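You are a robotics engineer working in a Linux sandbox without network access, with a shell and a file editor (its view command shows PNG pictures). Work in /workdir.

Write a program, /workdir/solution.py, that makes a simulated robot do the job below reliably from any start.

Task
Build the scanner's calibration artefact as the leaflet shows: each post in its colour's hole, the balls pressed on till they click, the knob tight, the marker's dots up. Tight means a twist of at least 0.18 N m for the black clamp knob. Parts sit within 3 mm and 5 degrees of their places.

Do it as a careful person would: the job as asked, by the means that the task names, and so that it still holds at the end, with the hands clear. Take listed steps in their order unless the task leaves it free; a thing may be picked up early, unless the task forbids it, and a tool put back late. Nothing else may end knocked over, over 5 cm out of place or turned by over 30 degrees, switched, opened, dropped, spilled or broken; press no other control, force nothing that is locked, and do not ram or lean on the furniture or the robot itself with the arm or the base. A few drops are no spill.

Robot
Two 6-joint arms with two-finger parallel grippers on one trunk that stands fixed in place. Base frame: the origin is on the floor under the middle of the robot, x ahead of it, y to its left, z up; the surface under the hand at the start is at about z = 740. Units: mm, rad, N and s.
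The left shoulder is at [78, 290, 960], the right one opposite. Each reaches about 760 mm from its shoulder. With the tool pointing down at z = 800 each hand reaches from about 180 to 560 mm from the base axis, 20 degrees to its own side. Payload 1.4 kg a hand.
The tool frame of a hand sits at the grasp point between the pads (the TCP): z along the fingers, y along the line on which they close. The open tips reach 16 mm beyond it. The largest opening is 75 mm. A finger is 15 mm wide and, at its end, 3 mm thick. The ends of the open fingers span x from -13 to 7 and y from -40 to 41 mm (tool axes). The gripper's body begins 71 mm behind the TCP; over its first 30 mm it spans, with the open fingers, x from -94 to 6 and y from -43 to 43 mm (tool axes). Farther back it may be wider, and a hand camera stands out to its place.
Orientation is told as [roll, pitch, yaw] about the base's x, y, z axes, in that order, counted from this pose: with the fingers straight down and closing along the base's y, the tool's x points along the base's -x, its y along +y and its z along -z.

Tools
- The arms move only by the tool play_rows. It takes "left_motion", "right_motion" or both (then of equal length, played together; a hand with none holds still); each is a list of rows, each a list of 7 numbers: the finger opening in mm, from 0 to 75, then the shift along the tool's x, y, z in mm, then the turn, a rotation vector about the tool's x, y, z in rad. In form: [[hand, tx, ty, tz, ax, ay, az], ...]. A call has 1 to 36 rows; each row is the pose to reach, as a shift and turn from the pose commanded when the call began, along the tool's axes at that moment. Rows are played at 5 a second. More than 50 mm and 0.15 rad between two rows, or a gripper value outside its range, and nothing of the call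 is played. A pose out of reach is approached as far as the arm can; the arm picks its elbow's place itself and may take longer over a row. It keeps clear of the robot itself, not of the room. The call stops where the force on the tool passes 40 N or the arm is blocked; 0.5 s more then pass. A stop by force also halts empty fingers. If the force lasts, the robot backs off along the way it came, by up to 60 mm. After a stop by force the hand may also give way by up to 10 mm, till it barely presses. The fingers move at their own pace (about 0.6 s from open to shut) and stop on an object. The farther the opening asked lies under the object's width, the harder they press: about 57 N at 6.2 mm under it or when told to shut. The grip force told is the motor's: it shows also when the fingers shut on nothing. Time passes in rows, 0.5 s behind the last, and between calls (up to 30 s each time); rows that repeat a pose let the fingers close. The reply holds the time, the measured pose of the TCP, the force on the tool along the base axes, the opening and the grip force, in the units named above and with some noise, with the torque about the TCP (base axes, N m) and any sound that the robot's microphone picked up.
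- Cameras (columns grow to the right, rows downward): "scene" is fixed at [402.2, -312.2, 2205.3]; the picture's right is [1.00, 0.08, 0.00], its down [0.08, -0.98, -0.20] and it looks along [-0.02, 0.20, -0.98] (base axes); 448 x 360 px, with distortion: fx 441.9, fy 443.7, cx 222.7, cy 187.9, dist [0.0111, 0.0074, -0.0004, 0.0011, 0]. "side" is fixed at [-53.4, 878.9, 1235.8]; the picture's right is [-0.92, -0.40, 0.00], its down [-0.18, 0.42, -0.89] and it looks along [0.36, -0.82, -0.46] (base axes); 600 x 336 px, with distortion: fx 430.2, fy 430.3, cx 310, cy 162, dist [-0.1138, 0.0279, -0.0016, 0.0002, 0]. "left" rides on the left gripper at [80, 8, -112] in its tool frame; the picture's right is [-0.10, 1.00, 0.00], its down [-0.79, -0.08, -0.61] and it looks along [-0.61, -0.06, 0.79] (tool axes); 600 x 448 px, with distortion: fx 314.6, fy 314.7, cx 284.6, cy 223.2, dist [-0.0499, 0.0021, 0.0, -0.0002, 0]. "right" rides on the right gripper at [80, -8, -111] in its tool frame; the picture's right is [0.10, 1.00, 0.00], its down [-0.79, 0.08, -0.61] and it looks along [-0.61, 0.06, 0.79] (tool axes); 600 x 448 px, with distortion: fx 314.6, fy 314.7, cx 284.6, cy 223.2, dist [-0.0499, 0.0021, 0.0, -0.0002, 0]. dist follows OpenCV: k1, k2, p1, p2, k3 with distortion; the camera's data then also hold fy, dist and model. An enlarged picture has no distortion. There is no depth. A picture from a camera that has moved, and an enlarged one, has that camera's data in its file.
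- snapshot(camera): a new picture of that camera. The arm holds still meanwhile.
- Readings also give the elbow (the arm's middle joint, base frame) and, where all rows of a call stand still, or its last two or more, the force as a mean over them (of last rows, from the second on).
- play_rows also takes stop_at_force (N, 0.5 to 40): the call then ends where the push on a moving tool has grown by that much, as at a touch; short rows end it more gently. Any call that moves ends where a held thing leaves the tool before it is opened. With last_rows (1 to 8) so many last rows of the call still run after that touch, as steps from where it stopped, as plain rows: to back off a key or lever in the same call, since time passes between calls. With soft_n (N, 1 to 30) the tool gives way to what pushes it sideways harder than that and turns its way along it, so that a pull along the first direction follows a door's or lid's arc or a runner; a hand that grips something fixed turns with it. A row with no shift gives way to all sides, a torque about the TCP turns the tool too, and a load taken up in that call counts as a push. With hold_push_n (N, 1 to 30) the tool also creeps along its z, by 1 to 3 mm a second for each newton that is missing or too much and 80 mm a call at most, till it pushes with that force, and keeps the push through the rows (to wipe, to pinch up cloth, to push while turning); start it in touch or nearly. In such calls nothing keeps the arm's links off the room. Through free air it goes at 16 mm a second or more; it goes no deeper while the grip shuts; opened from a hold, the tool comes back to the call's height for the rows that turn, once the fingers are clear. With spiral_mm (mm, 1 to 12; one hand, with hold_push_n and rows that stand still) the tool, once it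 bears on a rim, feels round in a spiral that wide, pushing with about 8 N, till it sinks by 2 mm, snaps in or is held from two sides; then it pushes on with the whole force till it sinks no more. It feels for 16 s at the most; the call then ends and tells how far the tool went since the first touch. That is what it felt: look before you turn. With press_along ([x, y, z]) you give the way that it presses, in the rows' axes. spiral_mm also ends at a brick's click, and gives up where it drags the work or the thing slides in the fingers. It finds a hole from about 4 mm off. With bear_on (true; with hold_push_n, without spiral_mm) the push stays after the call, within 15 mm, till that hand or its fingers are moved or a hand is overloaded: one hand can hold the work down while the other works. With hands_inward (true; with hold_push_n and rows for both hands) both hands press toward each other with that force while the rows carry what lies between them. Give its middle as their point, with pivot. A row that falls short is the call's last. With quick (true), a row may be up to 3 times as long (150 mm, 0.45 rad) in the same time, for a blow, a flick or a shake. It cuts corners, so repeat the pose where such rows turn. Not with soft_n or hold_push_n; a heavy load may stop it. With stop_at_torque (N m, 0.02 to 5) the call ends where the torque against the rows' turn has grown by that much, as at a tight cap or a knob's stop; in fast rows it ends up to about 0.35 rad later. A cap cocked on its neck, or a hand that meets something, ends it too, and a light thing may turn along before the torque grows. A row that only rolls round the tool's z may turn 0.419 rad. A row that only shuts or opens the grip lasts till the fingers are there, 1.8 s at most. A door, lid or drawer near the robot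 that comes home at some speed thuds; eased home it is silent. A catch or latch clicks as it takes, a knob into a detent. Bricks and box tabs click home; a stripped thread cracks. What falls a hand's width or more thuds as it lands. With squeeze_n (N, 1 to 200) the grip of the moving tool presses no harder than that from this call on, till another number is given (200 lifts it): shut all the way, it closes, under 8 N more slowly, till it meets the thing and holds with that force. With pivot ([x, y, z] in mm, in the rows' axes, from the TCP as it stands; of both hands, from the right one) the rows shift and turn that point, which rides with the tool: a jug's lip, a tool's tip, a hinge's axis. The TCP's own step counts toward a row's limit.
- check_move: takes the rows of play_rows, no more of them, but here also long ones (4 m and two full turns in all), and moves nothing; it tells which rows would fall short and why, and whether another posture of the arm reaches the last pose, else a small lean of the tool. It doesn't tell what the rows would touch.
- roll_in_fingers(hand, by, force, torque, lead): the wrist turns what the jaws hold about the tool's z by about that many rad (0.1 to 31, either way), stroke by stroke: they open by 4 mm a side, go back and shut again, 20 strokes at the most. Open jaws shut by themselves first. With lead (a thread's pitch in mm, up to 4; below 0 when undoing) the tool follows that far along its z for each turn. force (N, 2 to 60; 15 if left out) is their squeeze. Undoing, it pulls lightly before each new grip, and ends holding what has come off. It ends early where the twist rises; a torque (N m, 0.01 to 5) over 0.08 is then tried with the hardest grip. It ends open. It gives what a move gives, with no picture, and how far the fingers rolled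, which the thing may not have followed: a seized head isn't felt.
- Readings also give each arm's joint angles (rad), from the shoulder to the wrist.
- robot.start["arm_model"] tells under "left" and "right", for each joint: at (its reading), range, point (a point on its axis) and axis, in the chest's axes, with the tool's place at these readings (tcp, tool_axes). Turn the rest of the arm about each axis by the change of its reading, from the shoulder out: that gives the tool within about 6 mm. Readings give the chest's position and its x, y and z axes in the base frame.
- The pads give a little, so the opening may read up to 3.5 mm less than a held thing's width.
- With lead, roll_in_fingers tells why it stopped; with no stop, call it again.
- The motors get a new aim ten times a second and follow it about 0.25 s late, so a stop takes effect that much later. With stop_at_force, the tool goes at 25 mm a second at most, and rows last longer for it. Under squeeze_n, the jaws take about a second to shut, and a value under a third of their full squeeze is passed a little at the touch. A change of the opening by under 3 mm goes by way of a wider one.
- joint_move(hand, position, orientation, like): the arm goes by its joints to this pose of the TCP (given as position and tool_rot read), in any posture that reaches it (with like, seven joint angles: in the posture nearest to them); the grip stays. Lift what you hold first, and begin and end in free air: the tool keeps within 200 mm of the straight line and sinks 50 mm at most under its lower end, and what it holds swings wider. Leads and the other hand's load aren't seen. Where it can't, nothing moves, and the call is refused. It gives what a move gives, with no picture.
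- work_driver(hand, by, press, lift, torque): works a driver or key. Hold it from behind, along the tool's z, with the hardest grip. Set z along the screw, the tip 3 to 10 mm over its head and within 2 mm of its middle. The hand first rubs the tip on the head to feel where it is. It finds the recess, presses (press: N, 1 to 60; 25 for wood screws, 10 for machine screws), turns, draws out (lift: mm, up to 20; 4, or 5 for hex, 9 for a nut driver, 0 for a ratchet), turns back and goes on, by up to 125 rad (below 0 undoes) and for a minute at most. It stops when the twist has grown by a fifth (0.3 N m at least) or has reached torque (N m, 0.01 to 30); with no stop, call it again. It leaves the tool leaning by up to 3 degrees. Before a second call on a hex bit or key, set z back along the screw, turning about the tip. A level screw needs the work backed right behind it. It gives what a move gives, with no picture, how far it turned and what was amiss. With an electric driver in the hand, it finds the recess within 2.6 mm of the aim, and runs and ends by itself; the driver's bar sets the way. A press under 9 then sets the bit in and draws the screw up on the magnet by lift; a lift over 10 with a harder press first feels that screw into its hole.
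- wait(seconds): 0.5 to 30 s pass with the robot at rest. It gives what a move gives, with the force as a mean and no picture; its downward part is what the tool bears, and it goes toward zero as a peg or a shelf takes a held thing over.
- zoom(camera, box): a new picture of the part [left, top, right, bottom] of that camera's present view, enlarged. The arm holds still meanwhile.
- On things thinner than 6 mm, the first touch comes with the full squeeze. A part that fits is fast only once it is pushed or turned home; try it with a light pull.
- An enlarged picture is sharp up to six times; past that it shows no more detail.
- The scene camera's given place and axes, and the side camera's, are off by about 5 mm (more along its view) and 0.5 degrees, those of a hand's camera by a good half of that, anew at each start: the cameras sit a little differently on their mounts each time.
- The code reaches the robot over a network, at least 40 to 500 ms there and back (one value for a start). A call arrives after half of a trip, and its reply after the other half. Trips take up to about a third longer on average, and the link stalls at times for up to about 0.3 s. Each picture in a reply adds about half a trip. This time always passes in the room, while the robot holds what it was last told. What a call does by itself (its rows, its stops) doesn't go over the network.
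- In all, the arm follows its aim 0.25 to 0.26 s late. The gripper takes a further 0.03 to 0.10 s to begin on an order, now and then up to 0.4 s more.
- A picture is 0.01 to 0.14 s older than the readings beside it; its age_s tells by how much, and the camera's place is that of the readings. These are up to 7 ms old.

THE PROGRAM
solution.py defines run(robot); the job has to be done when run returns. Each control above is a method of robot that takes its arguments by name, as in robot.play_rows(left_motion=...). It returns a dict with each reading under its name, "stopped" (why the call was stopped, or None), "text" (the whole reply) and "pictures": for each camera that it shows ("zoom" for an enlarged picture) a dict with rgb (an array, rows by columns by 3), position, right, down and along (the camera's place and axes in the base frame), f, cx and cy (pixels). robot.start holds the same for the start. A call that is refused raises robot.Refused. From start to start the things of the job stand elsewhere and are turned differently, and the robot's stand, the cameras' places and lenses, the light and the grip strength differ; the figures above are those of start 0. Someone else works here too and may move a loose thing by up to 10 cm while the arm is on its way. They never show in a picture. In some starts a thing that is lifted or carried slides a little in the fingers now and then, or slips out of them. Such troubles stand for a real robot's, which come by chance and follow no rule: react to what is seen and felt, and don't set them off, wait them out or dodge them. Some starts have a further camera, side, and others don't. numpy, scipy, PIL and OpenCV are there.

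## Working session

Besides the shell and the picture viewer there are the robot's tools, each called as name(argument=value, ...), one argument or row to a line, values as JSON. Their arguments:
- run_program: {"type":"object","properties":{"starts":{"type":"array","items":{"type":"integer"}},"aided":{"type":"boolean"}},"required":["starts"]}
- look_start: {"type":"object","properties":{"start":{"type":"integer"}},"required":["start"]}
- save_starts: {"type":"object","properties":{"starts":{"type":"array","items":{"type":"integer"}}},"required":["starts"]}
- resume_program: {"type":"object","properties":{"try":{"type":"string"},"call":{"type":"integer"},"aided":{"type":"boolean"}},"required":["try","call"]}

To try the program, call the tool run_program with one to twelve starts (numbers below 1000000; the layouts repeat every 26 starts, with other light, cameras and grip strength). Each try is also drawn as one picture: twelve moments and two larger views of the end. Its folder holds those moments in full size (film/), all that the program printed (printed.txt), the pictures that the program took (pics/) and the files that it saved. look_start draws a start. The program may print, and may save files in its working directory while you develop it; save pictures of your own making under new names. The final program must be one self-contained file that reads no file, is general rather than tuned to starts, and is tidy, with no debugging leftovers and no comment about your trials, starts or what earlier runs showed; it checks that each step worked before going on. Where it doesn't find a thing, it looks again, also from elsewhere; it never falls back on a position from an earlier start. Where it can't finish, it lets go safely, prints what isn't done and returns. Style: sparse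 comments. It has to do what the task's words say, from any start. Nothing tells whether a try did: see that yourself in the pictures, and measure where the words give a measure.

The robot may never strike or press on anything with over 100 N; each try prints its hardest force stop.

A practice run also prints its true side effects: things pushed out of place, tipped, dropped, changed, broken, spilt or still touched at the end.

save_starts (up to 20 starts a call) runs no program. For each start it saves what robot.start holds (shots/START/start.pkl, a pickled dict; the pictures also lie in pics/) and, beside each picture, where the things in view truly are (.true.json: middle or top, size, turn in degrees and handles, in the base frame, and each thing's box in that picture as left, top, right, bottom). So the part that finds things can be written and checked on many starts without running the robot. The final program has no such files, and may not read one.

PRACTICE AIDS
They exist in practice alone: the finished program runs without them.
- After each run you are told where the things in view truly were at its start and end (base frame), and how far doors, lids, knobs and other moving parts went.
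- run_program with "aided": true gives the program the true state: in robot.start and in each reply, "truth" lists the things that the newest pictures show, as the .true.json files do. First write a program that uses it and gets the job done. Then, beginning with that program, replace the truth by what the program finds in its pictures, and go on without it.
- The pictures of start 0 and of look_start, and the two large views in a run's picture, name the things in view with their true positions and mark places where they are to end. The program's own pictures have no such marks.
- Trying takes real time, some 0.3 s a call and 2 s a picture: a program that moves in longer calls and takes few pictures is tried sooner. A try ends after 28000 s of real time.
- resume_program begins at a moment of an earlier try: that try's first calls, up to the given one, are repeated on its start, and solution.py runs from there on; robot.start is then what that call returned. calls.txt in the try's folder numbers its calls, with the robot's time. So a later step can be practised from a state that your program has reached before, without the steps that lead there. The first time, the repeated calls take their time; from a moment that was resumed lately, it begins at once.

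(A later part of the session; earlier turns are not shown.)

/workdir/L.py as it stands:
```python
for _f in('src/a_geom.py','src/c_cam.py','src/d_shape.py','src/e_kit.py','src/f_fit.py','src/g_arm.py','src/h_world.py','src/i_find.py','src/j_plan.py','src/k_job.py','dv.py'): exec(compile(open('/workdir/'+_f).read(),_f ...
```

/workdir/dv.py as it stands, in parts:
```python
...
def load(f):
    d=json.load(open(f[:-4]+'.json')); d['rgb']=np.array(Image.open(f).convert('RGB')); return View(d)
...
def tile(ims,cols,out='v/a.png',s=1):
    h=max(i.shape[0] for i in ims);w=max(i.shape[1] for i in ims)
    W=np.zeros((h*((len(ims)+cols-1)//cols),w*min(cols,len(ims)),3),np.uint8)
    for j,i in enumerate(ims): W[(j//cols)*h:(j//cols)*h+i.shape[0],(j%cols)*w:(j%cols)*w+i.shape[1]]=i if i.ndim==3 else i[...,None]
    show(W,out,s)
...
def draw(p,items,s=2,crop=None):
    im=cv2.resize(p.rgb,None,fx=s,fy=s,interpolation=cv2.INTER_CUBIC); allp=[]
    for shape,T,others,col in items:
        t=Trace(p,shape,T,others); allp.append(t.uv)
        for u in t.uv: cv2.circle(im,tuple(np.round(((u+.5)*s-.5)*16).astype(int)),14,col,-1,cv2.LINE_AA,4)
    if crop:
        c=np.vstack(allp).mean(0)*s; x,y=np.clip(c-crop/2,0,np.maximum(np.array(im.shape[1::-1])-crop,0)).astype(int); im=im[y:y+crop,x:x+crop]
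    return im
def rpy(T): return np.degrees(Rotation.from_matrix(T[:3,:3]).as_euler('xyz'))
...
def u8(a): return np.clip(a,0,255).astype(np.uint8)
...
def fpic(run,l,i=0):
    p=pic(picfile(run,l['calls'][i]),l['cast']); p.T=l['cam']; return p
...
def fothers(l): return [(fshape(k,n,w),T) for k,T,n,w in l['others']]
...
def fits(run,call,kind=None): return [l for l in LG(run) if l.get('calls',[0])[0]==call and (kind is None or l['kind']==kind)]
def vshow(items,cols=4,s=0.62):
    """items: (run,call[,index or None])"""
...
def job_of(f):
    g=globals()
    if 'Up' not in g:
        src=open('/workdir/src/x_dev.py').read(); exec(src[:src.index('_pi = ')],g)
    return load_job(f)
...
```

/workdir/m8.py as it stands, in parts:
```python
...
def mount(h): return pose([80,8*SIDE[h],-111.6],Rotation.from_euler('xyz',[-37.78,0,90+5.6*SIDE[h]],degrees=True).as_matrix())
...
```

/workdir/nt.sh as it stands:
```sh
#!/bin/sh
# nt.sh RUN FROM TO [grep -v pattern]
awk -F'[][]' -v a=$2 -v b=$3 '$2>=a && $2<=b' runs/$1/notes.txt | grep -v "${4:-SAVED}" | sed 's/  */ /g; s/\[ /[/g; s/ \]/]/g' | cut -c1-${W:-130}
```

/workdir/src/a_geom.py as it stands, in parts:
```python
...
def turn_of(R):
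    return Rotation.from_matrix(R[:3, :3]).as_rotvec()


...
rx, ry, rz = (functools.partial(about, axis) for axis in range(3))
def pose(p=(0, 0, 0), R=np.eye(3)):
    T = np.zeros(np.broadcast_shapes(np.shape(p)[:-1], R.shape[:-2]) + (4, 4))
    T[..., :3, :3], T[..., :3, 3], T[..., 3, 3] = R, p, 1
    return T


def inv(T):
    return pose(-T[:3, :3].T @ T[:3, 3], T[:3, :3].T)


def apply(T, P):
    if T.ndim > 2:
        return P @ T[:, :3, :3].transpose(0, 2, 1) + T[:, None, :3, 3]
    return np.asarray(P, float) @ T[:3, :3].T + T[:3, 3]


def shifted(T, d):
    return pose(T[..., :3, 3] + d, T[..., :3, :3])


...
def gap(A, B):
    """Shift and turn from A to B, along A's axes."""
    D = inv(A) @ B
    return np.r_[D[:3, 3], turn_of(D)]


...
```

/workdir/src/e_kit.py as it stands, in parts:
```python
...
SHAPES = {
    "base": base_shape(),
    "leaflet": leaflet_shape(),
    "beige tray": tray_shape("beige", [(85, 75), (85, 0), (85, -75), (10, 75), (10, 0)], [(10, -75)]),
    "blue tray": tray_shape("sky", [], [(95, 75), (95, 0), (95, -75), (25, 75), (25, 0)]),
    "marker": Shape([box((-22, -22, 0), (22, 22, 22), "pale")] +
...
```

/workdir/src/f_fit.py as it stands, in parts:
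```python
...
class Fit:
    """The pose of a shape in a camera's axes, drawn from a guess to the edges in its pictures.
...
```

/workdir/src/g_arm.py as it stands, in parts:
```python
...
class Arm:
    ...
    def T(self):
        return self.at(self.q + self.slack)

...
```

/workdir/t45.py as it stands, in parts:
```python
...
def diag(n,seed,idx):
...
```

```bash
cd /workdir && cat rel.py; cat > lv.py <<'EOF'
import pickle,sys,numpy as np,collections
R=pickle.load(open(f'/tmp/rel{sys.argv[1]}.pkl','rb'))
G=collections.defaultdict(list)
fam=lambda s:'block' if s<3 else 'knob' if s==3 else 'marker' if s==4 else 'post' if s<10 else 'ball'
for i,r in enumerate(R[:-2]):
    if r['what']!='pecked': continue
    lv=lambda r:r['tip'][2]-r['entry']; tv=lambda r:lv(r)-r['err'][2]
    if R[i+1]['what']=='shaken':
        s=R[i+1]; t=R[i+2] if R[i+2]['what']=='look' and R[i+2]['call']-s['call']<5 else None
        G[fam(r['step'])].append((tv(t or s),f"{r['s']}:{lv(r):.1f}/{lv(s):.1f}/"+(f"v{lv(t):.1f}" if t else 'IN')+f"/t{tv(t or s):.0f}"))
    else: G[fam(r['step'])].append((tv(r),f"{r['s']}:{lv(r):.1f}/t{tv(r):.0f}"))
for k in ('block','knob','marker','post'): print(k,' '.join(x[1] for x in sorted(G[k])))
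EOF
python3 lv.py 028
```

```text
exec(open('/workdir/L.py').read())
def rels(runs):
    out=[]
    for d in sorted(glob.glob(f'runs/{runs}_*')):
        run=d.split('/')[1]; L=logs(run,'rel','final')
        if not L: continue
        # true base pose from seated parts
        b=L[0]['base'] or next(l['base'] for l in L if l['base']); c,yaw=np.array(b[0][0]),np.radians(b[0][1])
        P=[];Q=[]
        for l in L:
            if l['tag']=='final' and l['step']<10 and l['truth']:
                st=STEPS[l['step']]; loc=st.T[:2,3]; w=c[:2]+rz(yaw)[:2,:2]@loc; t=min(l['truth'],key=lambda t:norm(np.array(t[0][:2])-w))
                if norm(np.array(t[0][:2])-w)<3: P.append(loc);Q.append(t[0][:2])
        P=np.array([[0,0]]*2+P,float);Q=np.array([c[:2]]*2+Q,float)
        r=optimize.least_squares(lambda x:np.r_[(x[:2]+P@rz(x[2])[:2,:2].T-Q).ravel(),(x[2]-yaw)*60],[*c[:2],yaw]).x
        B=pose([r[0],r[1],762],rz(r[2]))
        for l in L:
            if l['tag']!='rel' or not l['truth']: continue
            st=STEPS[l['step']]; m=SHAPES[st.kind].middle; cm=np.array([0,0,SHAPES[st.kind].skin[:,2].max()/2])
            if st.kind=='ball': cm=np.array([0,0,18.])
            g=apply(B@st.T,cm); meas=apply(l['T'],cm)-apply(l['goal'],cm)
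            t=min(l['truth'],key=lambda t:norm(np.array(t[0])-g-meas)); true=np.array(t[0])-g
            f=rz(-heading(l['tool'])-np.pi)
            tipm=apply(l['T'],apply(inv(st.T),st.mate))-apply(l['goal'],apply(inv(st.T),st.mate))
            out.append(dict(l,run=run,s=int(run.split('start')[1]),kind=family(st.kind),meas=f@meas,true=f@true,err=f@(meas-true),tip=f@tipm,tilt=f@np.degrees(turn_of(l['T']@inv(l['goal']))),ttilt=t[2],tyaw=wrap(t[1]-np.degrees(r[2]),90 if st.kind=='marker' else 180),
                 lean=np.degrees(lean_of(l['tool'])),los=f@unit(apply(l['T'],m)-l['cam'][:3,3]),entry=st.entry))
    return out
np.set_printoptions(precision=1,suppress=True,linewidth=200)
if __name__=='__main__':
    R=rels(sys.argv[1]); pickle.dump(R,open(f'/tmp/rel{sys.argv[1]}.pkl','wb'))
    for k in ('block','knob','marker','post','ball'):
        print(k)
        o=[]
        for s,i in sorted({(r['s'],r['step']) for r in R if r['kind']==k}):
            X=[r for r in R if (r['s'],r['step'])==(s,i) and r['what']=='look' and norm(r['err'])<12]
            if X: E=np.array([r['err'] for r in X]); o.append(f"{s}.{i} L{X[0]['lean']:.0f} n{len(X)} {np.median(E,0)}".replace('  ',' ').replace('[ ','['))
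        if k!='ball': print(' | '.join(o))
        E=np.array([r['err'] for r in R if r['kind']==k and r['what']=='look' and norm(r['err'])<12]); print('  mean',E.mean(0),'sd',E.std(0))
block 36:-8.8/t-11 44:-12.3/t-11 39:-11.0/t-11 39:-11.1/t-10 31:-9.5/t-10 27:-8.8/t-10 44:-9.0/t-10 29:-9.1/t-10 28:-4.5/-7.9/IN/t-9 26:-8.2/t-9 44:-9.1/t-9 36:-6.9/t-9 26:-9.1/t-8 40:-7.1/t-8 27:-7.5/t-8 45:-8.8/t-8 40:-7.9/t-8 30:-6.8/t-8 30:-8.6/t-7 40:-7.6/t-7 35:0.4/-6.5/IN/t-7 45:-6.7/t-7 26:-6.3/t-7 29:-6.4/t-7 28:-3.7/-5.3/IN/t-7 27:-5.4/t-6 30:-7.3/t-6 29:-5.7/t-6 35:-2.5/-6.5/IN/t-6 28:-5.1/t-6 31:-4.9/t-6 39:-4.8/t-5 31:-4.6/t-5 36:-3.3/-5.6/IN/t-5 35:-0.7/-4.1/v-3.7/t-4 36:-1.5/-2.5/v-1.7/t-2 26:-1.3/-2.2/v-1.2/t-1 26:-1.8/-2.2/v-1.0/t-1 28:1.4/1.7/v-0.4/t-0 31:0.2/-0.6/v-0.5/t-0 29:0.3/0.1/v-0.2/t-0 29:0.7/0.3/v-0.1/t-0 45:-0.6/-0.8/v-0.2/t-0 31:-0.9/-1.5/v-0.3/t-0 26:-0.3/-0.6/v-0.3/t-0 31:-1.0/-1.5/v-0.6/t-0 26:-0.4/-0.9/v-0.4/t-0 30:-1.4/-2.1/v-0.6/t-0 31:-1.0/-1.8/v-0.8/t-0 36:1.9/2.0/v0.6/t-0 45:-0.7/-1.3/v0.0/t-0 26:-0.1/-0.7/v-0.7/t-0 31:-0.6/-1.4/v-1.1/t-0 29:-1.2/-1.2/v-0.3/t-0 29:0.2/-0.0/v-0.1/t-0 29:0.0/-0.3/v-0.3/t-0 35:-1.1/-2.1/v0.2/t0 29:0.2/-0.1/v-0.4/t0 35:-1.1/-2.0/v0.2/t0 35:0.2/-1.0/v-0.3/t0 35:-0.2/-0.8/v-0.1/t0 29:-0.9/-1.2/v-0.8/t0 29:0.1/-0.3/v-0.1/t0 29:0.2/-0.2/v-0.1/t0 45:-0.9/-1.2/v-0.4/t0 45:1.1/0.7/v0.3/t0 29:-0.5/-0.8/v-0.3/t0 45:1.2/0.8/v0.4/t0 45:-1.2/-1.7/v0.2/t0 29:-0.5/-1.1/v-0.0/t0 35:-0.0/-0.8/v0.2/t0 29:0.4/0.1/v-0.1/t0 45:-0.5/-1.0/v0.4/t0 45:-0.4/-0.8/v0.4/t0 35:-1.4/-2.5/v0.1/t0 35:-1.1/-1.8/v0.1/t0 45:-0.5/-0.8/v0.5/t0 45:-0.5/-0.7/v0.9/t0
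knob 40:-5.9/t-6 39:-4.2/-7.1/IN/t-6 31:-4.2/-6.5/IN/t-6 44:-6.4/t-6 30:-4.0/-5.5/v-5.6/t-6 36:-4.0/-5.6/IN/t-6 27:-3.7/-6.1/IN/t-6 30:0.2/-6.0/IN/t-6 40:1.0/-3.2/v-5.6/t-6 40:-0.8/-5.9/v-5.7/t-6 29:-2.9/-5.8/IN/t-6 40:0.2/-3.3/v-3.8/t-4 40:1.4/-2.6/v-3.2/t-4 28:0.1/-3.2/v-3.1/t-3 40:-0.7/-4.1/v-3.3/t-3 28:0.9/-1.3/v-2.6/t-3 39:-2.1/-3.2/v-3.4/t-3 26:-3.6/-6.0/IN/t-3 28:0.9/-0.3/v-1.7/t-3 28:0.6/-0.3/v-2.1/t-3 28:-0.6/-1.8/v-2.3/t-2 28:-0.2/-1.2/v-1.1/t-2 28:0.5/0.1/v-1.8/t-2 40:0.3/-2.5/v-2.5/t-2 40:1.0/-0.8/v-1.3/t-1 28:3.1/3.0/v1.0/t-0 28:1.2/1.2/v1.5/t0 28:0.4/0.4/v0.8/t1 40:0.4/-0.8/v0.7/t1 40:1.5/0.5/v0.7/t1 40:2.0/1.1/v1.0/t1 28:1.1/1.0/v1.5/t1 40:2.3/1.1/v0.9/t1 40:0.6/-0.0/v0.9/t1 28:0.9/1.0/v1.5/t1 28:2.4/2.2/v1.0/t1
marker 44:-8.0/t-7 36:-7.4/t-7 26:-8.2/t-7 27:-6.6/t-7 31:-7.0/t-6 40:-6.0/t-5 35:-2.6/-7.1/IN/t-5 39:-4.7/t-4 39:-4.2/-4.7/v-5.0/t-4 30:-3.6/-5.8/IN/t-4 28:-4.3/t-4 29:-3.3/-4.9/IN/t-3 28:-0.5/-2.3/v-2.7/t-3 39:-2.9/-4.1/v-3.3/t-3 28:0.2/-1.9/v-2.2/t-3 28:-2.6/-3.1/v-8.8/t-2 28:-2.5/-3.9/v-2.8/t-2 27:-1.9/-1.5/v-1.0/t-0 28:-0.1/-0.3/v0.8/t-0 28:0.6/0.2/v0.6/t-0 28:-0.2/-1.0/v0.4/t-0 45:26.9/27.3/v29.5/t5 45:23.6/23.6/v23.7/t5 45:13.5/13.4/v21.6/t5 45:24.3/24.5/v16.5/t6 45:28.8/28.9/v27.7/t8
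post 26:-8.8/t-11 29:-10.1/t-11 30:-9.0/t-10 28:-9.0/t-10 31:-8.9/t-10 35:-7.4/t-9 35:-9.0/t-9 31:-7.8/t-8 30:-8.9/t-8 44:-7.3/t-8 26:-8.9/t-8 26:-7.7/t-7 27:-8.9/t-7 36:-8.1/t-7 31:-4.4/-7.4/IN/t-7 39:-7.2/t-7 35:-5.5/t-7 44:-6.0/t-7 35:-6.6/t-7 35:-3.5/-5.1/IN/t-7 40:-5.7/t-7 39:-7.3/t-7 36:-5.5/t-7 27:-6.6/t-6 27:-5.8/t-6 31:-6.4/t-6 27:-7.6/t-6 26:-7.6/t-6 40:-5.2/t-6 39:-6.8/t-6 36:-6.1/t-6 39:-6.0/t-6 28:-3.2/-4.5/v-5.3/t-6 45:-6.8/t-5 31:-7.3/t-5 44:-5.5/t-5 29:-5.9/t-5 28:-3.8/-3.9/v-5.1/t-5 40:-4.0/-5.6/IN/t-5 29:-5.2/t-5 28:-5.4/t-5 26:-7.7/t-5 40:-4.0/-5.4/v-5.2/t-5 35:-3.6/-5.0/v-5.4/t-5 35:-4.4/-5.6/v-5.7/t-5 29:-7.1/t-5 40:-3.2/-4.9/v-4.5/t-5 36:-4.5/t-5 36:-7.6/t-5 28:-5.2/t-4 40:-5.3/t-4 28:-4.6/t-4 28:-5.0/t-4 27:-4.2/-5.9/IN/t-4 30:-4.5/t-4 30:-5.3/t-4 39:-5.7/t-4 45:-5.1/t-4 35:-3.5/-4.8/v-5.0/t-4 44:-6.0/t-4 28:-1.8/-3.8/v-3.6/t-3 30:-5.4/t-3 35:-1.4/-3.1/v-4.1/t-3 28:-3.6/-4.4/v-4.2/t-3 45:-4.9/t-3 40:0.1/-1.8/v-2.9/t-3 30:-0.2/-1.5/v-2.0/t-3 39:-3.0/-4.7/v-3.3/t-3 40:-0.7/-2.1/v-2.7/t-2 45:-1.6/-3.3/v-3.3/t-2 31:-2.4/-4.6/v-3.6/t-2 40:-1.3/-2.9/v-2.4/t-2 28:-0.3/-1.8/v-3.1/t-2 44:-3.2/-4.8/v-4.0/t-2 44:-3.0/-5.2/v-3.6/t-2 35:0.7/-1.4/v-2.4/t-2 35:-1.3/-2.1/v-1.3/t-2 40:0.8/-0.7/v-0.9/t-2 40:0.2/-0.9/v-1.9/t-2 26:-2.7/-3.3/v-2.9/t-2 36:0.2/-0.8/v-1.5/t-1 29:-4.1/-5.5/IN/t-1 28:0.3/-1.1/v-2.3/t-1 29:-3.4/-4.2/v-2.8/t-1 40:-0.1/-1.4/v-1.0/t-1 40:0.8/-0.2/v-0.7/t-1 28:-1.7/-2.0/v-1.9/t-1 35:-0.9/-2.0/v-1.0/t-0 45:-1.3/-1.7/v-2.5/t-0 36:-2.1/-2.8/v-1.7/t-0 30:-0.7/-2.2/v-2.2/t-0 44:-2.7/-2.9/v-1.5/t0 35:0.1/0.0/v0.8/t0 40:-0.4/-1.3/v0.3/t0 40:-0.0/-0.5/v0.6/t0 40:1.7/1.1/v0.6/t0 36:-2.1/-2.1/v-3.5/t0 36:-2.4/-2.5/v-3.5/t0 40:2.1/1.2/v0.8/t0 40:-0.1/-0.9/v0.1/t0 26:-1.1/-1.3/v-1.5/t0 40:0.2/-0.4/v0.9/t1 27:-2.4/-2.6/v-1.1/t1 28:0.7/0.5/v0.4/t1 31:-2.5/-2.8/v-1.7/t1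 28:-0.2/0.1/v0.4/t1 39:-2.9/-3.1/v-1.6/t1 26:2.1/2.3/v1.1/t1 28:1.7/1.3/v0.4/t1 36:0.9/0.5/v0.3/t1 26:2.8/3.1/v2.6/t1 30:1.8/1.9/v1.9/t1 27:-3.2/-3.5/v-2.6/t1 26:2.7/2.9/v2.0/t1 26:-3.9/-4.0/v-2.2/t1 45:10.8/10.7/v11.8/t13 45:10.9/10.4/v12.1/t13 45:10.6/10.1/v11.7/t13 45:10.6/10.6/v11.7/t13 45:12.4/12.1/v11.8/t13 45:10.7/10.2/v11.7/t13 45:10.6/10.6/v11.9/t13 45:12.3/11.9/v11.9/t13 45:12.4/12.4/v11.8/t13 45:12.8/12.5/v11.8/t13 45:10.9/10.6/v12.9/t14
```

```bash
cd /workdir && W=170 ./nt.sh 028_start45 460 560 "SAVED\|CREPT" | head -60;  W=170 ./nt.sh 028_start45 815 880 "SAVED\|CREPT" | head -40
```

```text
[460] FAILED 2 StepCap()
[465] held 0.73 [0.17 0.04 0.02 0.11 -0.11 -0.07]
[468] put down [560. -15. 760.78] 1.00 False 0.72
[473] STEP 4 marker 21.20 min
[473] plan marker 1.00 12.83 right False (array([566., -392., 756.]), 17)
[477] sight marker 0.56 [0.81 -4.47 2.42] [-0.36 -0.17 0.01]
[477] dots 34.949688 135.25003 True
[478] ADRIFT [-0. 2.34 -2.61 1.53 0.01 0.08]
[482] sight marker 0.51 [-0.21 -1.87 0.48] [-0.19 -0.08 0.11]
[482] around [1.37 1.18 0.38 -0.12 0.32 0.25] 470
[485] shut 43.40 [-4.25 0.81 -0.18 -0.2 -1.19 0.37]
[487] held 0.54 [0.08 0.07 -0.27 0.6 0.24 0.76]
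[490] held 0.51 [0.03 0.06 0.16 -0.27 -0.01 0.]
[492] put down [350. 135. 740.] 1.00 [0. 0. 0.] 0.98
[495] plan marker 1.00 7.59 left True (array([348., 135., 751.]), 30)
[501] sight marker 0.54 [-1.07 -5.88 -0.53] [0.34 1.29 0.46]
[501] dots 56.800755 216.22107 True
[502] ADRIFT [0.8 1.29 -1.08 -1.09 1. 0.51]
[506] sight marker 0.48 [1.73 -0.07 0.2] [0.03 -0.32 -0.12]
[506] around [7.76 -0.74 0.23 0.12 1.05 -0.15] 478
[509] shut 43.40 [0.52 -1.22 0.08 0.07 -0.35 -0.11]
[511] held 0.63 [4.09 0.17 -2.61 -0.79 -23.47 2.]
[512] ADRIFT [0.5 1.56 -1.47 -1.67 1.37 0.9]
[515] held 0.34 [-0.18 0.05 -0.34 0.15 -0.15 -0.]
[516] base 0.48 [0.08 -3.57 1.93 -0.02 0.46 0.2]
[516] aim [5.49 -2.93 -22.5] [-0.08 3.87 -0.4 -4.53 -0.12 0.01]
[528] held 0.46 [-0.14 0.05 -0.03 0.16 0.05 0.01]
[529] base 0.52 [0.27 -2.06 2.07 -0.19 0.14 0.05]
[529] aim [-3.31 0.44 -15.92] [0.14 1.98 -0.31 -0.4 -0.07 -0.29]
[540] pecked [6.43 0.45 13.53]
[541] shaken [6.26 -0.1 13.4]
[543] held 0.35 [-1.18 -0.08 6.91 -0.62 2.65 0.43]
[544] base 0.54 [-0.7 -2.39 2.7 -0.47 0.36 0.08]
[544] touch 21.65 -0.00 0.00 [7.67 0.25 28.65]
[546] held 0.38 [2.71 -0.07 -0.03 -0.01 -0.02 0.13]
[547] base 0.53 [-0.4 -2.19 2.07 -0.41 0.27 0.08]
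[547] aim [-5.23 -0.02 -22.38] [-0.6 2.69 -2.66 4.11 -2.7 0.78]
[559] held 0.39 [-1.82 -0.07 3.53 -1. 1.54 1.9]
[560] base 0.48 [-1.35 -1.02 1.96 -0.24 0.03 -0.]
[560] aim [-8.05 -0.4 -26.26] [-0.42 2.6 -0.25 0.39 -2.99 -0.46]
[815] held 0.44 [-0.12 -0.15 -0.2 -0.7 0.56 0.]
[816] base 0.63 [1.13 1.35 -0.95 0.26 0.04 0.36]
[816] IN PLACE? [0.21 -0.08 -0.49 -0.92 -0. 0.] True
[820] sight red post 0.60 [0.67 1.99 0.71] [2.87 -1.36 -0.15]
[821] base 0.62 [2.23 0.75 0.07 0.05 -0.03 0.34]
[821] PLACED 0.60 [0.83 0.94 -0.51 1.78 -1.39 0.]
[821] STEP 6 red post 34.60 min
[821] plan red post 1.00 4.89 left True (array([590., 326., 771.]), 36)
[824] SYNC MOVED [-0.31 0.36 -0.91 0.09 -0.11 -0.19]
[827] sight red post 0.78 [-1.93 -2.87 -2.77] [-0.5 0.42 0.09]
[828] ADRIFT [0.29 -0.89 1.47 -1.54 -1.21 0.76]
[833] sight red post 0.69 [-0.09 1.44 2.77] [-0.21 -0.22 0.07]
[833] around [1.12 -3.91 3.09 0.46 0.3 -0.16] 124
[836] shut 14.40 [-0.39 -1.79 1.33 0.3 0.23 0.01]
[838] held 0.70 [1.14 -1.34 0.88 0.01 -0.51 0.]
[841] held 0.66 [-0.25 0.15 0.17 -0.33 0.05 0.]
[842] base 0.63 [0.42 -2.57 2. -0.25 0.06 0.38]
[842] aim [8.52 0.49 -20.65] [-0.32 2.46 0.34 -3.75 0.24 -0.56]
[846] held 0.69 [-0.03 -0.03 -0.01 -0.01 0.06 -0.]
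[847] base 0.62 [-3.62 0.82 1.68 -0.09 0.18 -0.27]
[847] aim [-6.91 -2.38 -14.05] [0.53 1.36 -0.05 0.06 0.18 0.52]
[852] held 0.66 [-0.02 -0.08 -0.01 -0.09 0.05 0.]
[853] base 0.61 [0.97 -1.31 0.59 -0.09 -0.13 0.41]
[853] aim [-1.68 6.23 -13.04] [-0.57 1.33 -0.23 0.27 -0.58 -0.29]
[855] held 0.67 [-0.01 -0.02 -0.05 0.07 0.07 -0.]
[856] base 0.62 [0.62 -1.31 0.74 -0.02 -0.02 0.38]
[856] aim [-3.58 2.58 -13.06] [-0.49 1.28 -0.12 0.14 -1.29 0.33]
[857] pecked [3.61 -2.87 12.38]
[858] shaken [4.07 -2.45 12.42]
[860] held 0.67 [-0.02 -0.03 -0.02 0.03 0.08 -0.]
[861] base 0.60 [0.49 -2.94 2.33 -0.18 0.15 0.62]
[861] touch 11.83 0.38 -1.51 [3.69 -2.64 24.83]
[863] held 0.66 [0.02 -0.07 -0.02 -0.05 -0.02 -0.]
[864] base 0.61 [0.45 -2.75 2.08 -0.21 0.12 0.62]
[864] aim [-3.76 2.6 -12.84] [-0.46 1.24 -0.12 0.21 -1.22 0.32]
[869] held 0.67 [-0.06 0.12 0.1 -0.05 -0. -0.]
[870] base 0.62 [-3.21 0.7 0.54 -0.02 0.26 -0.09]
[870] aim [-5.85 -2.62 -13.12] [0.39 1.45 -0.39 0.17 -0.12 0.57]
[873] held 0.67 [-0.02 0.01 -0.04 0.06 0.05 0.]
[874] base 0.62 [-2.25 -0.3 0.76 -0.17 -0.06 0.19]
```

```bash
cd /workdir && cat > /tmp/a.py <<'EOF'
exec(open('L.py').read())
vshow([('028_start45',c) for c in (506,511,515,516,543,861)],3,0.7)
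for l in fits('028_start45',511): print(l['support'], gap(l['guess'],l['X'])*[1,1,1,57,57,57])
EOF
python3 /tmp/a.py
```

```text
0.1784924842337987 [-0.95  0.17 -0.64 -0.25  3.5  -0.1 ]
0.15853155095269778 [ 1.31  0.06 -0.42  1.64  0.19 -1.13]
0.1541910040634678 [ 0.21 -0.19  0.47  0.01  0.24 -0.01]
0.18378079403393663 [ 3.35 -0.04  3.31 -1.85 -0.3   1.12]
0.1876062617118486 [ 0.75  0.01  1.6  -0.33  1.41  0.06]
0.15106874683774155 [ 1.37 -0.1   0.07 -0.39 -2.78  1.4 ]
0.1818255118816089 [-0.07  0.   -0.72 -0.13 -1.62  0.1 ]
0.1939714352110342 [-1.73 -0.09 -1.05  0.29  3.95 -0.96]
0.19537602053367517 [-0.1  -0.03 -0.05  0.05  0.01 -0.01]
0.151575745136152 [-7.62 -0.06  0.71 -0.72  2.22 -1.16]
0.15580687096787646 [ 0.03  0.43  0.15 -0.15  0.2   0.2 ]
0.621665569519855 [-2.97  0.07 -2.1  -0.41 -3.57  1.92]
0.6330368966403928 [-0.54  0.12 -0.   -0.01 -0.    0.17]
0.305274423897065 [-5.7   0.08 -3.27 -0.33  0.43  2.2 ]
0.3001032557774134 [-0.32  0.19  0.07  0.1   0.03  0.15]
```

View /workdir/v/a.png

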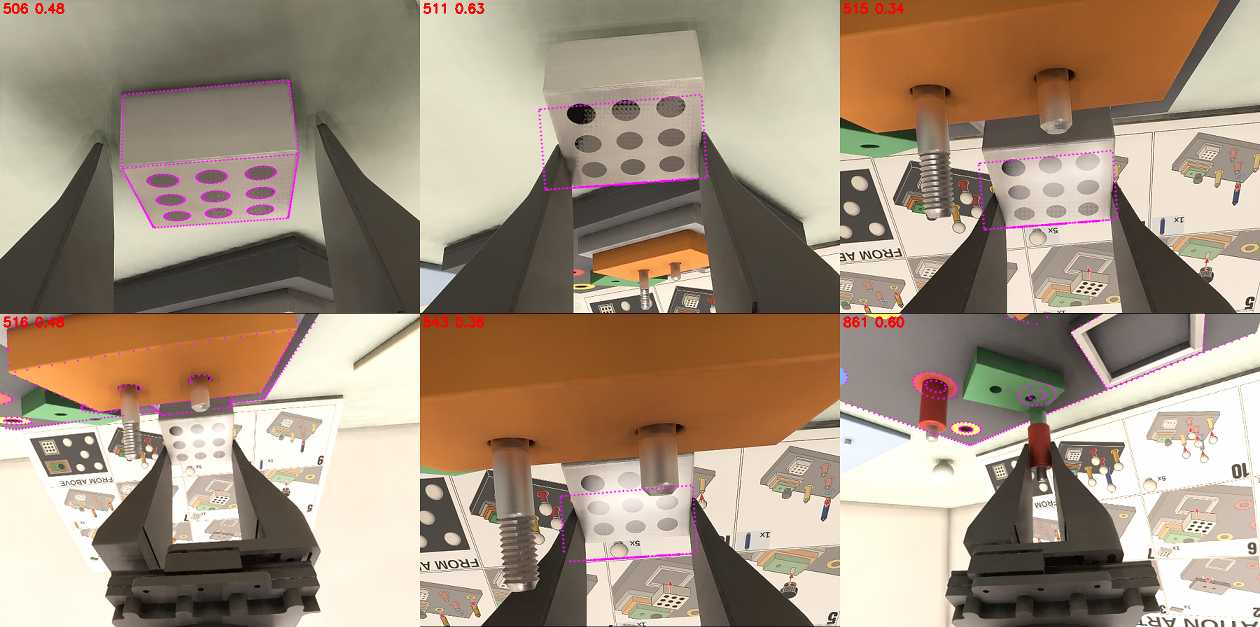

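```bash
cd /workdir && cat > /tmp/a.py <<'EOF'
exec(open('L.py').read())
run='028_start45'; F=fits(run,511); l=F[0]; p=fpic(run,l); oth=fothers(l); mount=job_of(run+'/done1').arms[0].mount
H0=mount@l['guess']; print(H0[:3,3], rpy(H0))
R=np.kron(np.eye(2),H0[:3,:3]); sh=SHAPES['marker']
def att(H,slack):
    sigma=np.r_[slack,.5,slack,np.maximum([slack/200,slack/40,slack/200],0)]
    return Fit([p],sh,inv(mount)@H,R.T@np.diag(sigma**2)@R,oth,slack)
res=[]
for a in range(-40,41,10):
  for dx in (-8,0,8):
    for dz in (-8,0,8):
        f=att(mount@att(shifted(pose(R=ry(np.radians(a)))@H0,[dx,0,dz]),4).T,2); H=mount@f.T
        res.append((f.support,f.count,a,dx,dz,apply(H,sh.middle)-apply(H0,sh.middle),np.degrees(turn_of(H@inv(H0))),f))
res.sort(key=lambda r:-r[0]*r[1]**.5)
for r in res[:10]: print('%.2f'%r[0],*r[1:-1])
tile([u8(draw(p,[(sh,T,oth,(255,0,255))],1)) for T in (l['guess'],res[0][-1].T)],2)
EOF
time python3 /tmp/a.py
```

```text
[ 8.28  0.   17.4 ] [180.    30.35   0.  ]
0.67 303 20 -8 8 [-4.23 -0.09 11.1 ] [-0.36 23.61  0.11]
0.64 322 20 0 8 [ 0.15 -0.26  5.08] [-0.44 23.59  0.03]
0.57 395 20 8 -8 [ 13.5   -0.01 -13.21] [-0.59 23.6   0.12]
0.62 327 20 0 0 [ 2.21 -0.3   2.25] [-0.62 23.6  -0.12]
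0.56 386 -30 8 8 [ 8.29  0.17 12.49] [  0.15 -13.44   0.65]
0.56 385 -10 8 8 [ 8.29  0.15 12.48] [  0.3  -13.32   0.7 ]
0.56 385 -20 8 8 [ 8.29  0.15 12.48] [  0.3  -13.32   0.7 ]
0.57 358 20 8 0 [ 9.08  0.33 -7.18] [-0.19 23.6   0.34]
0.28 442 0 8 0 [13.22 -1.19  1.51] [-1.19 -1.99  0.12]
0.29 366 -10 0 8 [-3.91 -0.   16.02] [  0.27 -13.49   0.63]
real	0m9.159s
user	0m8.937s
sys	0m0.250s
```

View /workdir/v/a.png

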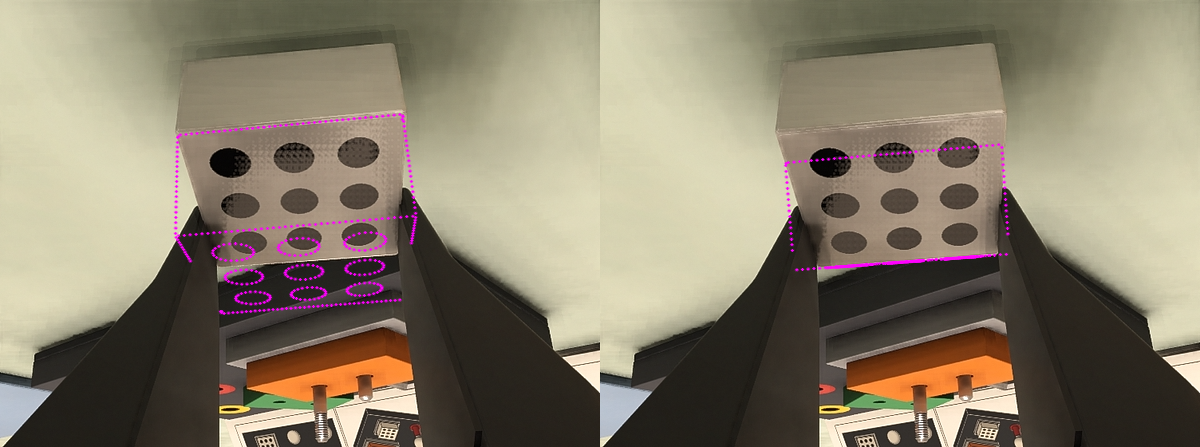

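```bash
cd /workdir && cat src/d_shape.py; sed -n 1,95p src/f_fit.py
```

```text
def steps(a, b, step):
    n = max(2, int(round(norm(np.subtract(b, a)) / step)))
    return np.linspace(a, b, 2 * n + 1)[1::2]


class Hull:
    def __init__(self, corners, colour=None, lines=()):
        self.corners, self.colour, self.ends = np.array(corners, float), colour, lines
        self.planes = np.unique(ConvexHull(self.corners).equations.round(5), axis=0)
        self.lines = [(self.corners[i], self.corners[j]) for i, j in lines]

    def moved(self, d):
        return Hull(self.corners + d, self.colour, self.ends)

    def distance(self, P):
        return (P @ self.planes[:, :3].T + self.planes[:, 3]).max(-1)

    def cut(self, eye, rays, grow=0.0):
        return clip_rays(self.planes, eye, rays, grow)

    def outline(self, eye, step):
        runs = [(steps(a, b, step), unit(b - a)) for a, b in self.lines]
        return [(P, np.broadcast_to(d, P.shape)) for P, d in runs]

    def skin(self):
        return np.vstack([self.corners] + [steps(a, b, 8.0) for a, b in self.lines])


class Rod:
    """An upright cylinder; edges names its drawn edges: bottom, side, top."""

    def __init__(self, radius, low, high, colour=None, at=(0, 0), edges="bst"):
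        self.radius, self.low, self.high, self.colour, self.edges = radius, low, high, colour, edges
        self.at = np.array([*at, 0.0])
        self.planes = np.array([[0, 0, -1.0, low], [0, 0, 1.0, -high]])

    def moved(self, d):
        return Rod(self.radius, self.low + d[2], self.high + d[2], self.colour, (self.at + d)[:2], self.edges)

    def distance(self, P):
        d = np.linalg.norm((P - self.at)[..., :2], axis=-1) - self.radius
        return np.maximum(d, np.maximum(self.low - P[..., 2], P[..., 2] - self.high))

    def cut(self, eye, rays, grow=0.0):
        a, b = clip_rays(self.planes, eye, rays, grow)
        c, d = clip_round((eye - self.at)[:2], rays[:, :2], self.radius + grow)
        return np.maximum(a, c), np.minimum(b, d)

    def outline(self, eye, step):
        runs = [circle(self.at + z * UP, UP, self.radius, step)
                for z, name in ((self.low, "b"), (self.high, "t")) if name in self.edges]
        e = (eye - self.at)[:2]
        if "s" in self.edges and norm(e) > 1.2 * self.radius:
            for s in (-1, 1):
                a = np.arctan2(e[1], e[0]) + s * np.arccos(self.radius / norm(e))
                foot = self.at + self.radius * np.array([np.cos(a), np.sin(a), 0])
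                P = steps(foot + self.low * UP, foot + self.high * UP, step)
                runs.append((P, np.broadcast_to(UP, P.shape)))
        return runs

    def skin(self):
        levels = np.linspace(self.low, self.high, 2 + int((self.high - self.low) / 8))
        return np.vstack([circle(self.at + z * UP, UP, self.radius, 6.0, 8)[0] for z in levels])


class Globe:
    def __init__(self, radius, at, colour=None):
        self.radius, self.at, self.colour = radius, np.array(at, float), colour

    def moved(self, d):
        return Globe(self.radius, self.at + d, self.colour)

    def distance(self, P):
        return np.linalg.norm(P - self.at, axis=-1) - self.radius

    def cut(self, eye, rays, grow=0.0):
        return clip_round(eye - self.at, rays, self.radius + grow)

    def outline(self, eye, step):
        e = eye - self.at
        k = (self.radius / norm(e)) ** 2
        return [circle(self.at + k * e, e, self.radius * np.sqrt(1 - k), step)]

    def skin(self):
        return self.at + self.radius * directions(70)


def directions(count):
    z, a = np.linspace(-1, 1, count), np.pi * (3 - np.sqrt(5)) * np.arange(count)
    return np.c_[np.sqrt(1 - z * z) * np.cos(a), np.sqrt(1 - z * z) * np.sin(a), z]


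def circle(at, axis, radius, step, least=12):
    a = np.linspace(0, 2 * np.pi, max(least, int(2 * np.pi * radius / step)), endpoint=False)[:, None]
    u, v = swing(UP, axis).T[:2]
    return at + radius * (np.cos(a) * u + np.sin(a) * v), np.cos(a) * v - np.sin(a) * u


def clip_rays(planes, eye, rays, grow):
    speed = rays @ planes[:, :3].T
    speed[np.abs(speed) < 1e-9] = 1e-9
    t = (grow - planes[:, :3] @ eye - planes[:, 3]) / speed
    return np.where(speed < 0, t, -np.inf).max(1), np.where(speed > 0, t, np.inf).min(1)


def clip_round(eye, rays, radius):
    a, b = (rays * rays).sum(1) + 1e-12, rays @ eye
    root = b * b - a * (eye @ eye - radius ** 2)
    half = np.sqrt(np.maximum(root, 0))
    return np.where(root > 0, (-b - half) / a, np.inf), (-b + half) / a


def box(low, high, colour=None, edges="bst"):
    corners = list(itertools.product(*zip(low, high)))
    lines = {"b": [(0, 2), (2, 6), (6, 4), (4, 0)], "s": [(0, 1), (2, 3), (4, 5), (6, 7)],
             "t": [(1, 3), (3, 7), (7, 5), (5, 1)]}
    return Hull(corners, colour, [line for name in edges for line in lines[name]])


def disc(radius, z, colour, at):
    return Rod(radius, z - 0.5, z, colour, at, "t")


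class Shape:
    def __init__(self, solids, middle=0.0):
        self.solids, self.middle = solids, middle * UP
        self.skin = np.vstack([s.skin() for s in solids])
        self.reach = np.linalg.norm(self.skin - self.middle, axis=1).max()

    def distance(self, P):
        return np.min([s.distance(P) for s in self.solids], 0)

    def first_hit(self, eye, P, grow=0.0):
        """Where the rays to P first meet the shape (1 is at P), and on which solid."""
        cuts = [s.cut(eye, P - eye, grow) for s in self.solids]
        t = np.array([np.where((a < b) & (b > 0), a, np.inf) for a, b in cuts])
        return t.min(0), t.argmin(0)

    def colours(self, eye, P):
        t, solid = self.first_hit(eye, P)
        return t, np.where(np.isfinite(t), np.array([s.colour or "" for s in self.solids])[solid], "")

    def edges(self, eye, step):
        """Edge points seen from eye, the way across each, and the colours on its two sides."""
        runs = [run for s in self.solids for run in s.outline(eye, step)]
        P, along = np.vstack([r[0] for r in runs]), np.vstack([r[1] for r in runs])
        across = np.cross(along, unit(P - eye))
        keep = (self.first_hit(eye, P, -0.2)[0] > 1) & (np.linalg.norm(across, axis=1) > 0.25)
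        P, along, across = P[keep], along[keep], unit(across[keep])
        return P, along, across, [self.colours(eye, P + s * across)[1] for s in (-0.6, 0.6)]


# Pictures: colours, and fitting a shape's edges to them.

HUES = {"red": -8.0, "orange": -53.0, "yellow": -76.0, "green": -143.0, "blue": 128.0}
TINTS = {"table": (-0.06, -0.075), "pale": (0.0, 0.0), "beige": (0.06, -0.145), "sky": (-0.135, 0.14)}


def ramp(x, low, high):
    return np.clip((x - low) / (high - low), 0, 1)


def chroma(rgb):
    L = np.log(rgb.astype(np.float32) + 8)
    return np.stack([L[..., 0] - L[..., 1], L[..., 2] - L[..., 1]], -1)


def colour_cast(rgb):
    """A camera's colour cast, from the pale green of the table."""
    px = rgb.reshape(-1, 3)
    c = chroma(px[(px.min(1) > 70) & (px.max(1) < 245)])
    c = c[(c.sum(1) < -0.07) & (c[:, 0] < 0.06)]
    counts, a, b = np.histogram2d(*c.T, bins=60, range=[[-0.4, 0.2], [-0.45, 0.15]])
    i, j = np.unravel_index(ndimage.gaussian_filter(counts, 1.2).argmax(), counts.shape)
    return np.array([a[i], b[j]]) + 0.005 - TINTS["table"]


def colour_map(rgb, cast, gain, name):
    """How much each pixel looks like the named colour, from 0 to 1."""
    c = chroma(rgb) - cast.astype(np.float32)
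    strength, level = np.hypot(c[..., 0], c[..., 1]), gain * rgb.mean(-1)
    if name == "dark":
        return ramp(level, 135, 85) * ramp(strength, 0.5, 0.3)
    if name in TINTS:
        off = np.hypot(c[..., 0] - TINTS[name][0], c[..., 1] - TINTS[name][1])
        glare = ramp(rgb.min(-1), 232, 246) * (name == "pale")
        return np.maximum(ramp(level, 55, 95) * ramp(off, 0.09, 0.035), glare)
    off = np.abs(wrap(np.degrees(np.arctan2(c[..., 1], c[..., 0])) - HUES[name], 360.0))
    strength = strength + 0.15 * ramp(level, 105, 85) * (name == "blue")
    return ramp(strength, 0.22, 0.6) * ramp(off, 32, 14) * ramp(rgb.max(-1), 15, 35)


def sample(image, uv):
    uv = uv.astype(np.float32)
    return cv2.remap(image, uv[..., 0], uv[..., 1], cv2.INTER_LINEAR, borderMode=cv2.BORDER_REPLICATE)


class Picture(View):
    def __init__(self, data, cast):
        super().__init__(data)
        self.cast, self.gain, self.maps = cast, data.get("gain", 1.0), {}
        self.smooth = cv2.GaussianBlur(self.rgb.astype(np.float32), (0, 0), 0.8)
        self.vivid = self.smooth + 3 * cv2.GaussianBlur(self.smooth - self.smooth.mean(-1, keepdims=True), (0, 0), 0.8)

    def colour(self, name):
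        if name not in self.maps:
            self.maps[name] = colour_map(self.smooth, self.cast, self.gain, name).astype(np.float32)
        return self.maps[name]

    def cue(self, name):
        """A map that rises toward the named colour; a white thing in shade is still less green than the table."""
        if name != "pale":
            return self.colour(name)
        if "warm" not in self.maps:
            warmth = np.clip(chroma(self.smooth)[..., 0] - self.cast[0], -0.1, 0.03) / 0.07
            self.maps["warm"] = np.float32(0.5 * self.colour(name) + warmth)
        return self.maps["warm"]

    def grain(self):
        """Edge direction at each pixel, as a vector at twice its angle, at most 1 long."""
        if "grain" not in self.maps:
            gx, gy = (cv2.Sobel(self.vivid, -1, i, 1 - i) / 8 for i in (1, 0))
            v = np.dstack([(gx * gx - gy * gy).mean(-1), 2 * (gx * gy).mean(-1)])
            floor = (1.5 + 0.015 * self.smooth.mean(-1)) ** 2
            self.maps["grain"] = v / (np.linalg.norm(v, axis=-1) + floor)[..., None]
        return self.maps["grain"]


class Trace:
    """The edges of a shape at pose T (camera axes) as a picture should show them."""

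    def __init__(self, picture, shape, T, others, pixels=5.0):
        self.picture = picture
        self.scale = picture.f[0] / max(norm(apply(T, shape.middle)), 60.0)
        P, along, across, sides = shape.edges(inv(T)[:3, 3], max(pixels / self.scale, shape.reach / 40))
        Q = apply(T, P)
        keep = picture.inside(picture.pixel(Q), 4) & (Q[:, 2] > 30)
        for other, S in others:
            back = inv(S)
            for s in (-1.2, 1.2):
                keep &= other.first_hit(back[:3, 3], apply(back @ T, P + s * across))[0] > 0.99
        self.P, self.sides = P[keep], [side[keep] for side in sides]
        self.uv = picture.pixel(Q[keep])
        tangent = unit(picture.pixel(apply(T, self.P + 0.1 * along[keep])) - self.uv)
        normal = tangent[:, ::-1] * [1, -1]
```

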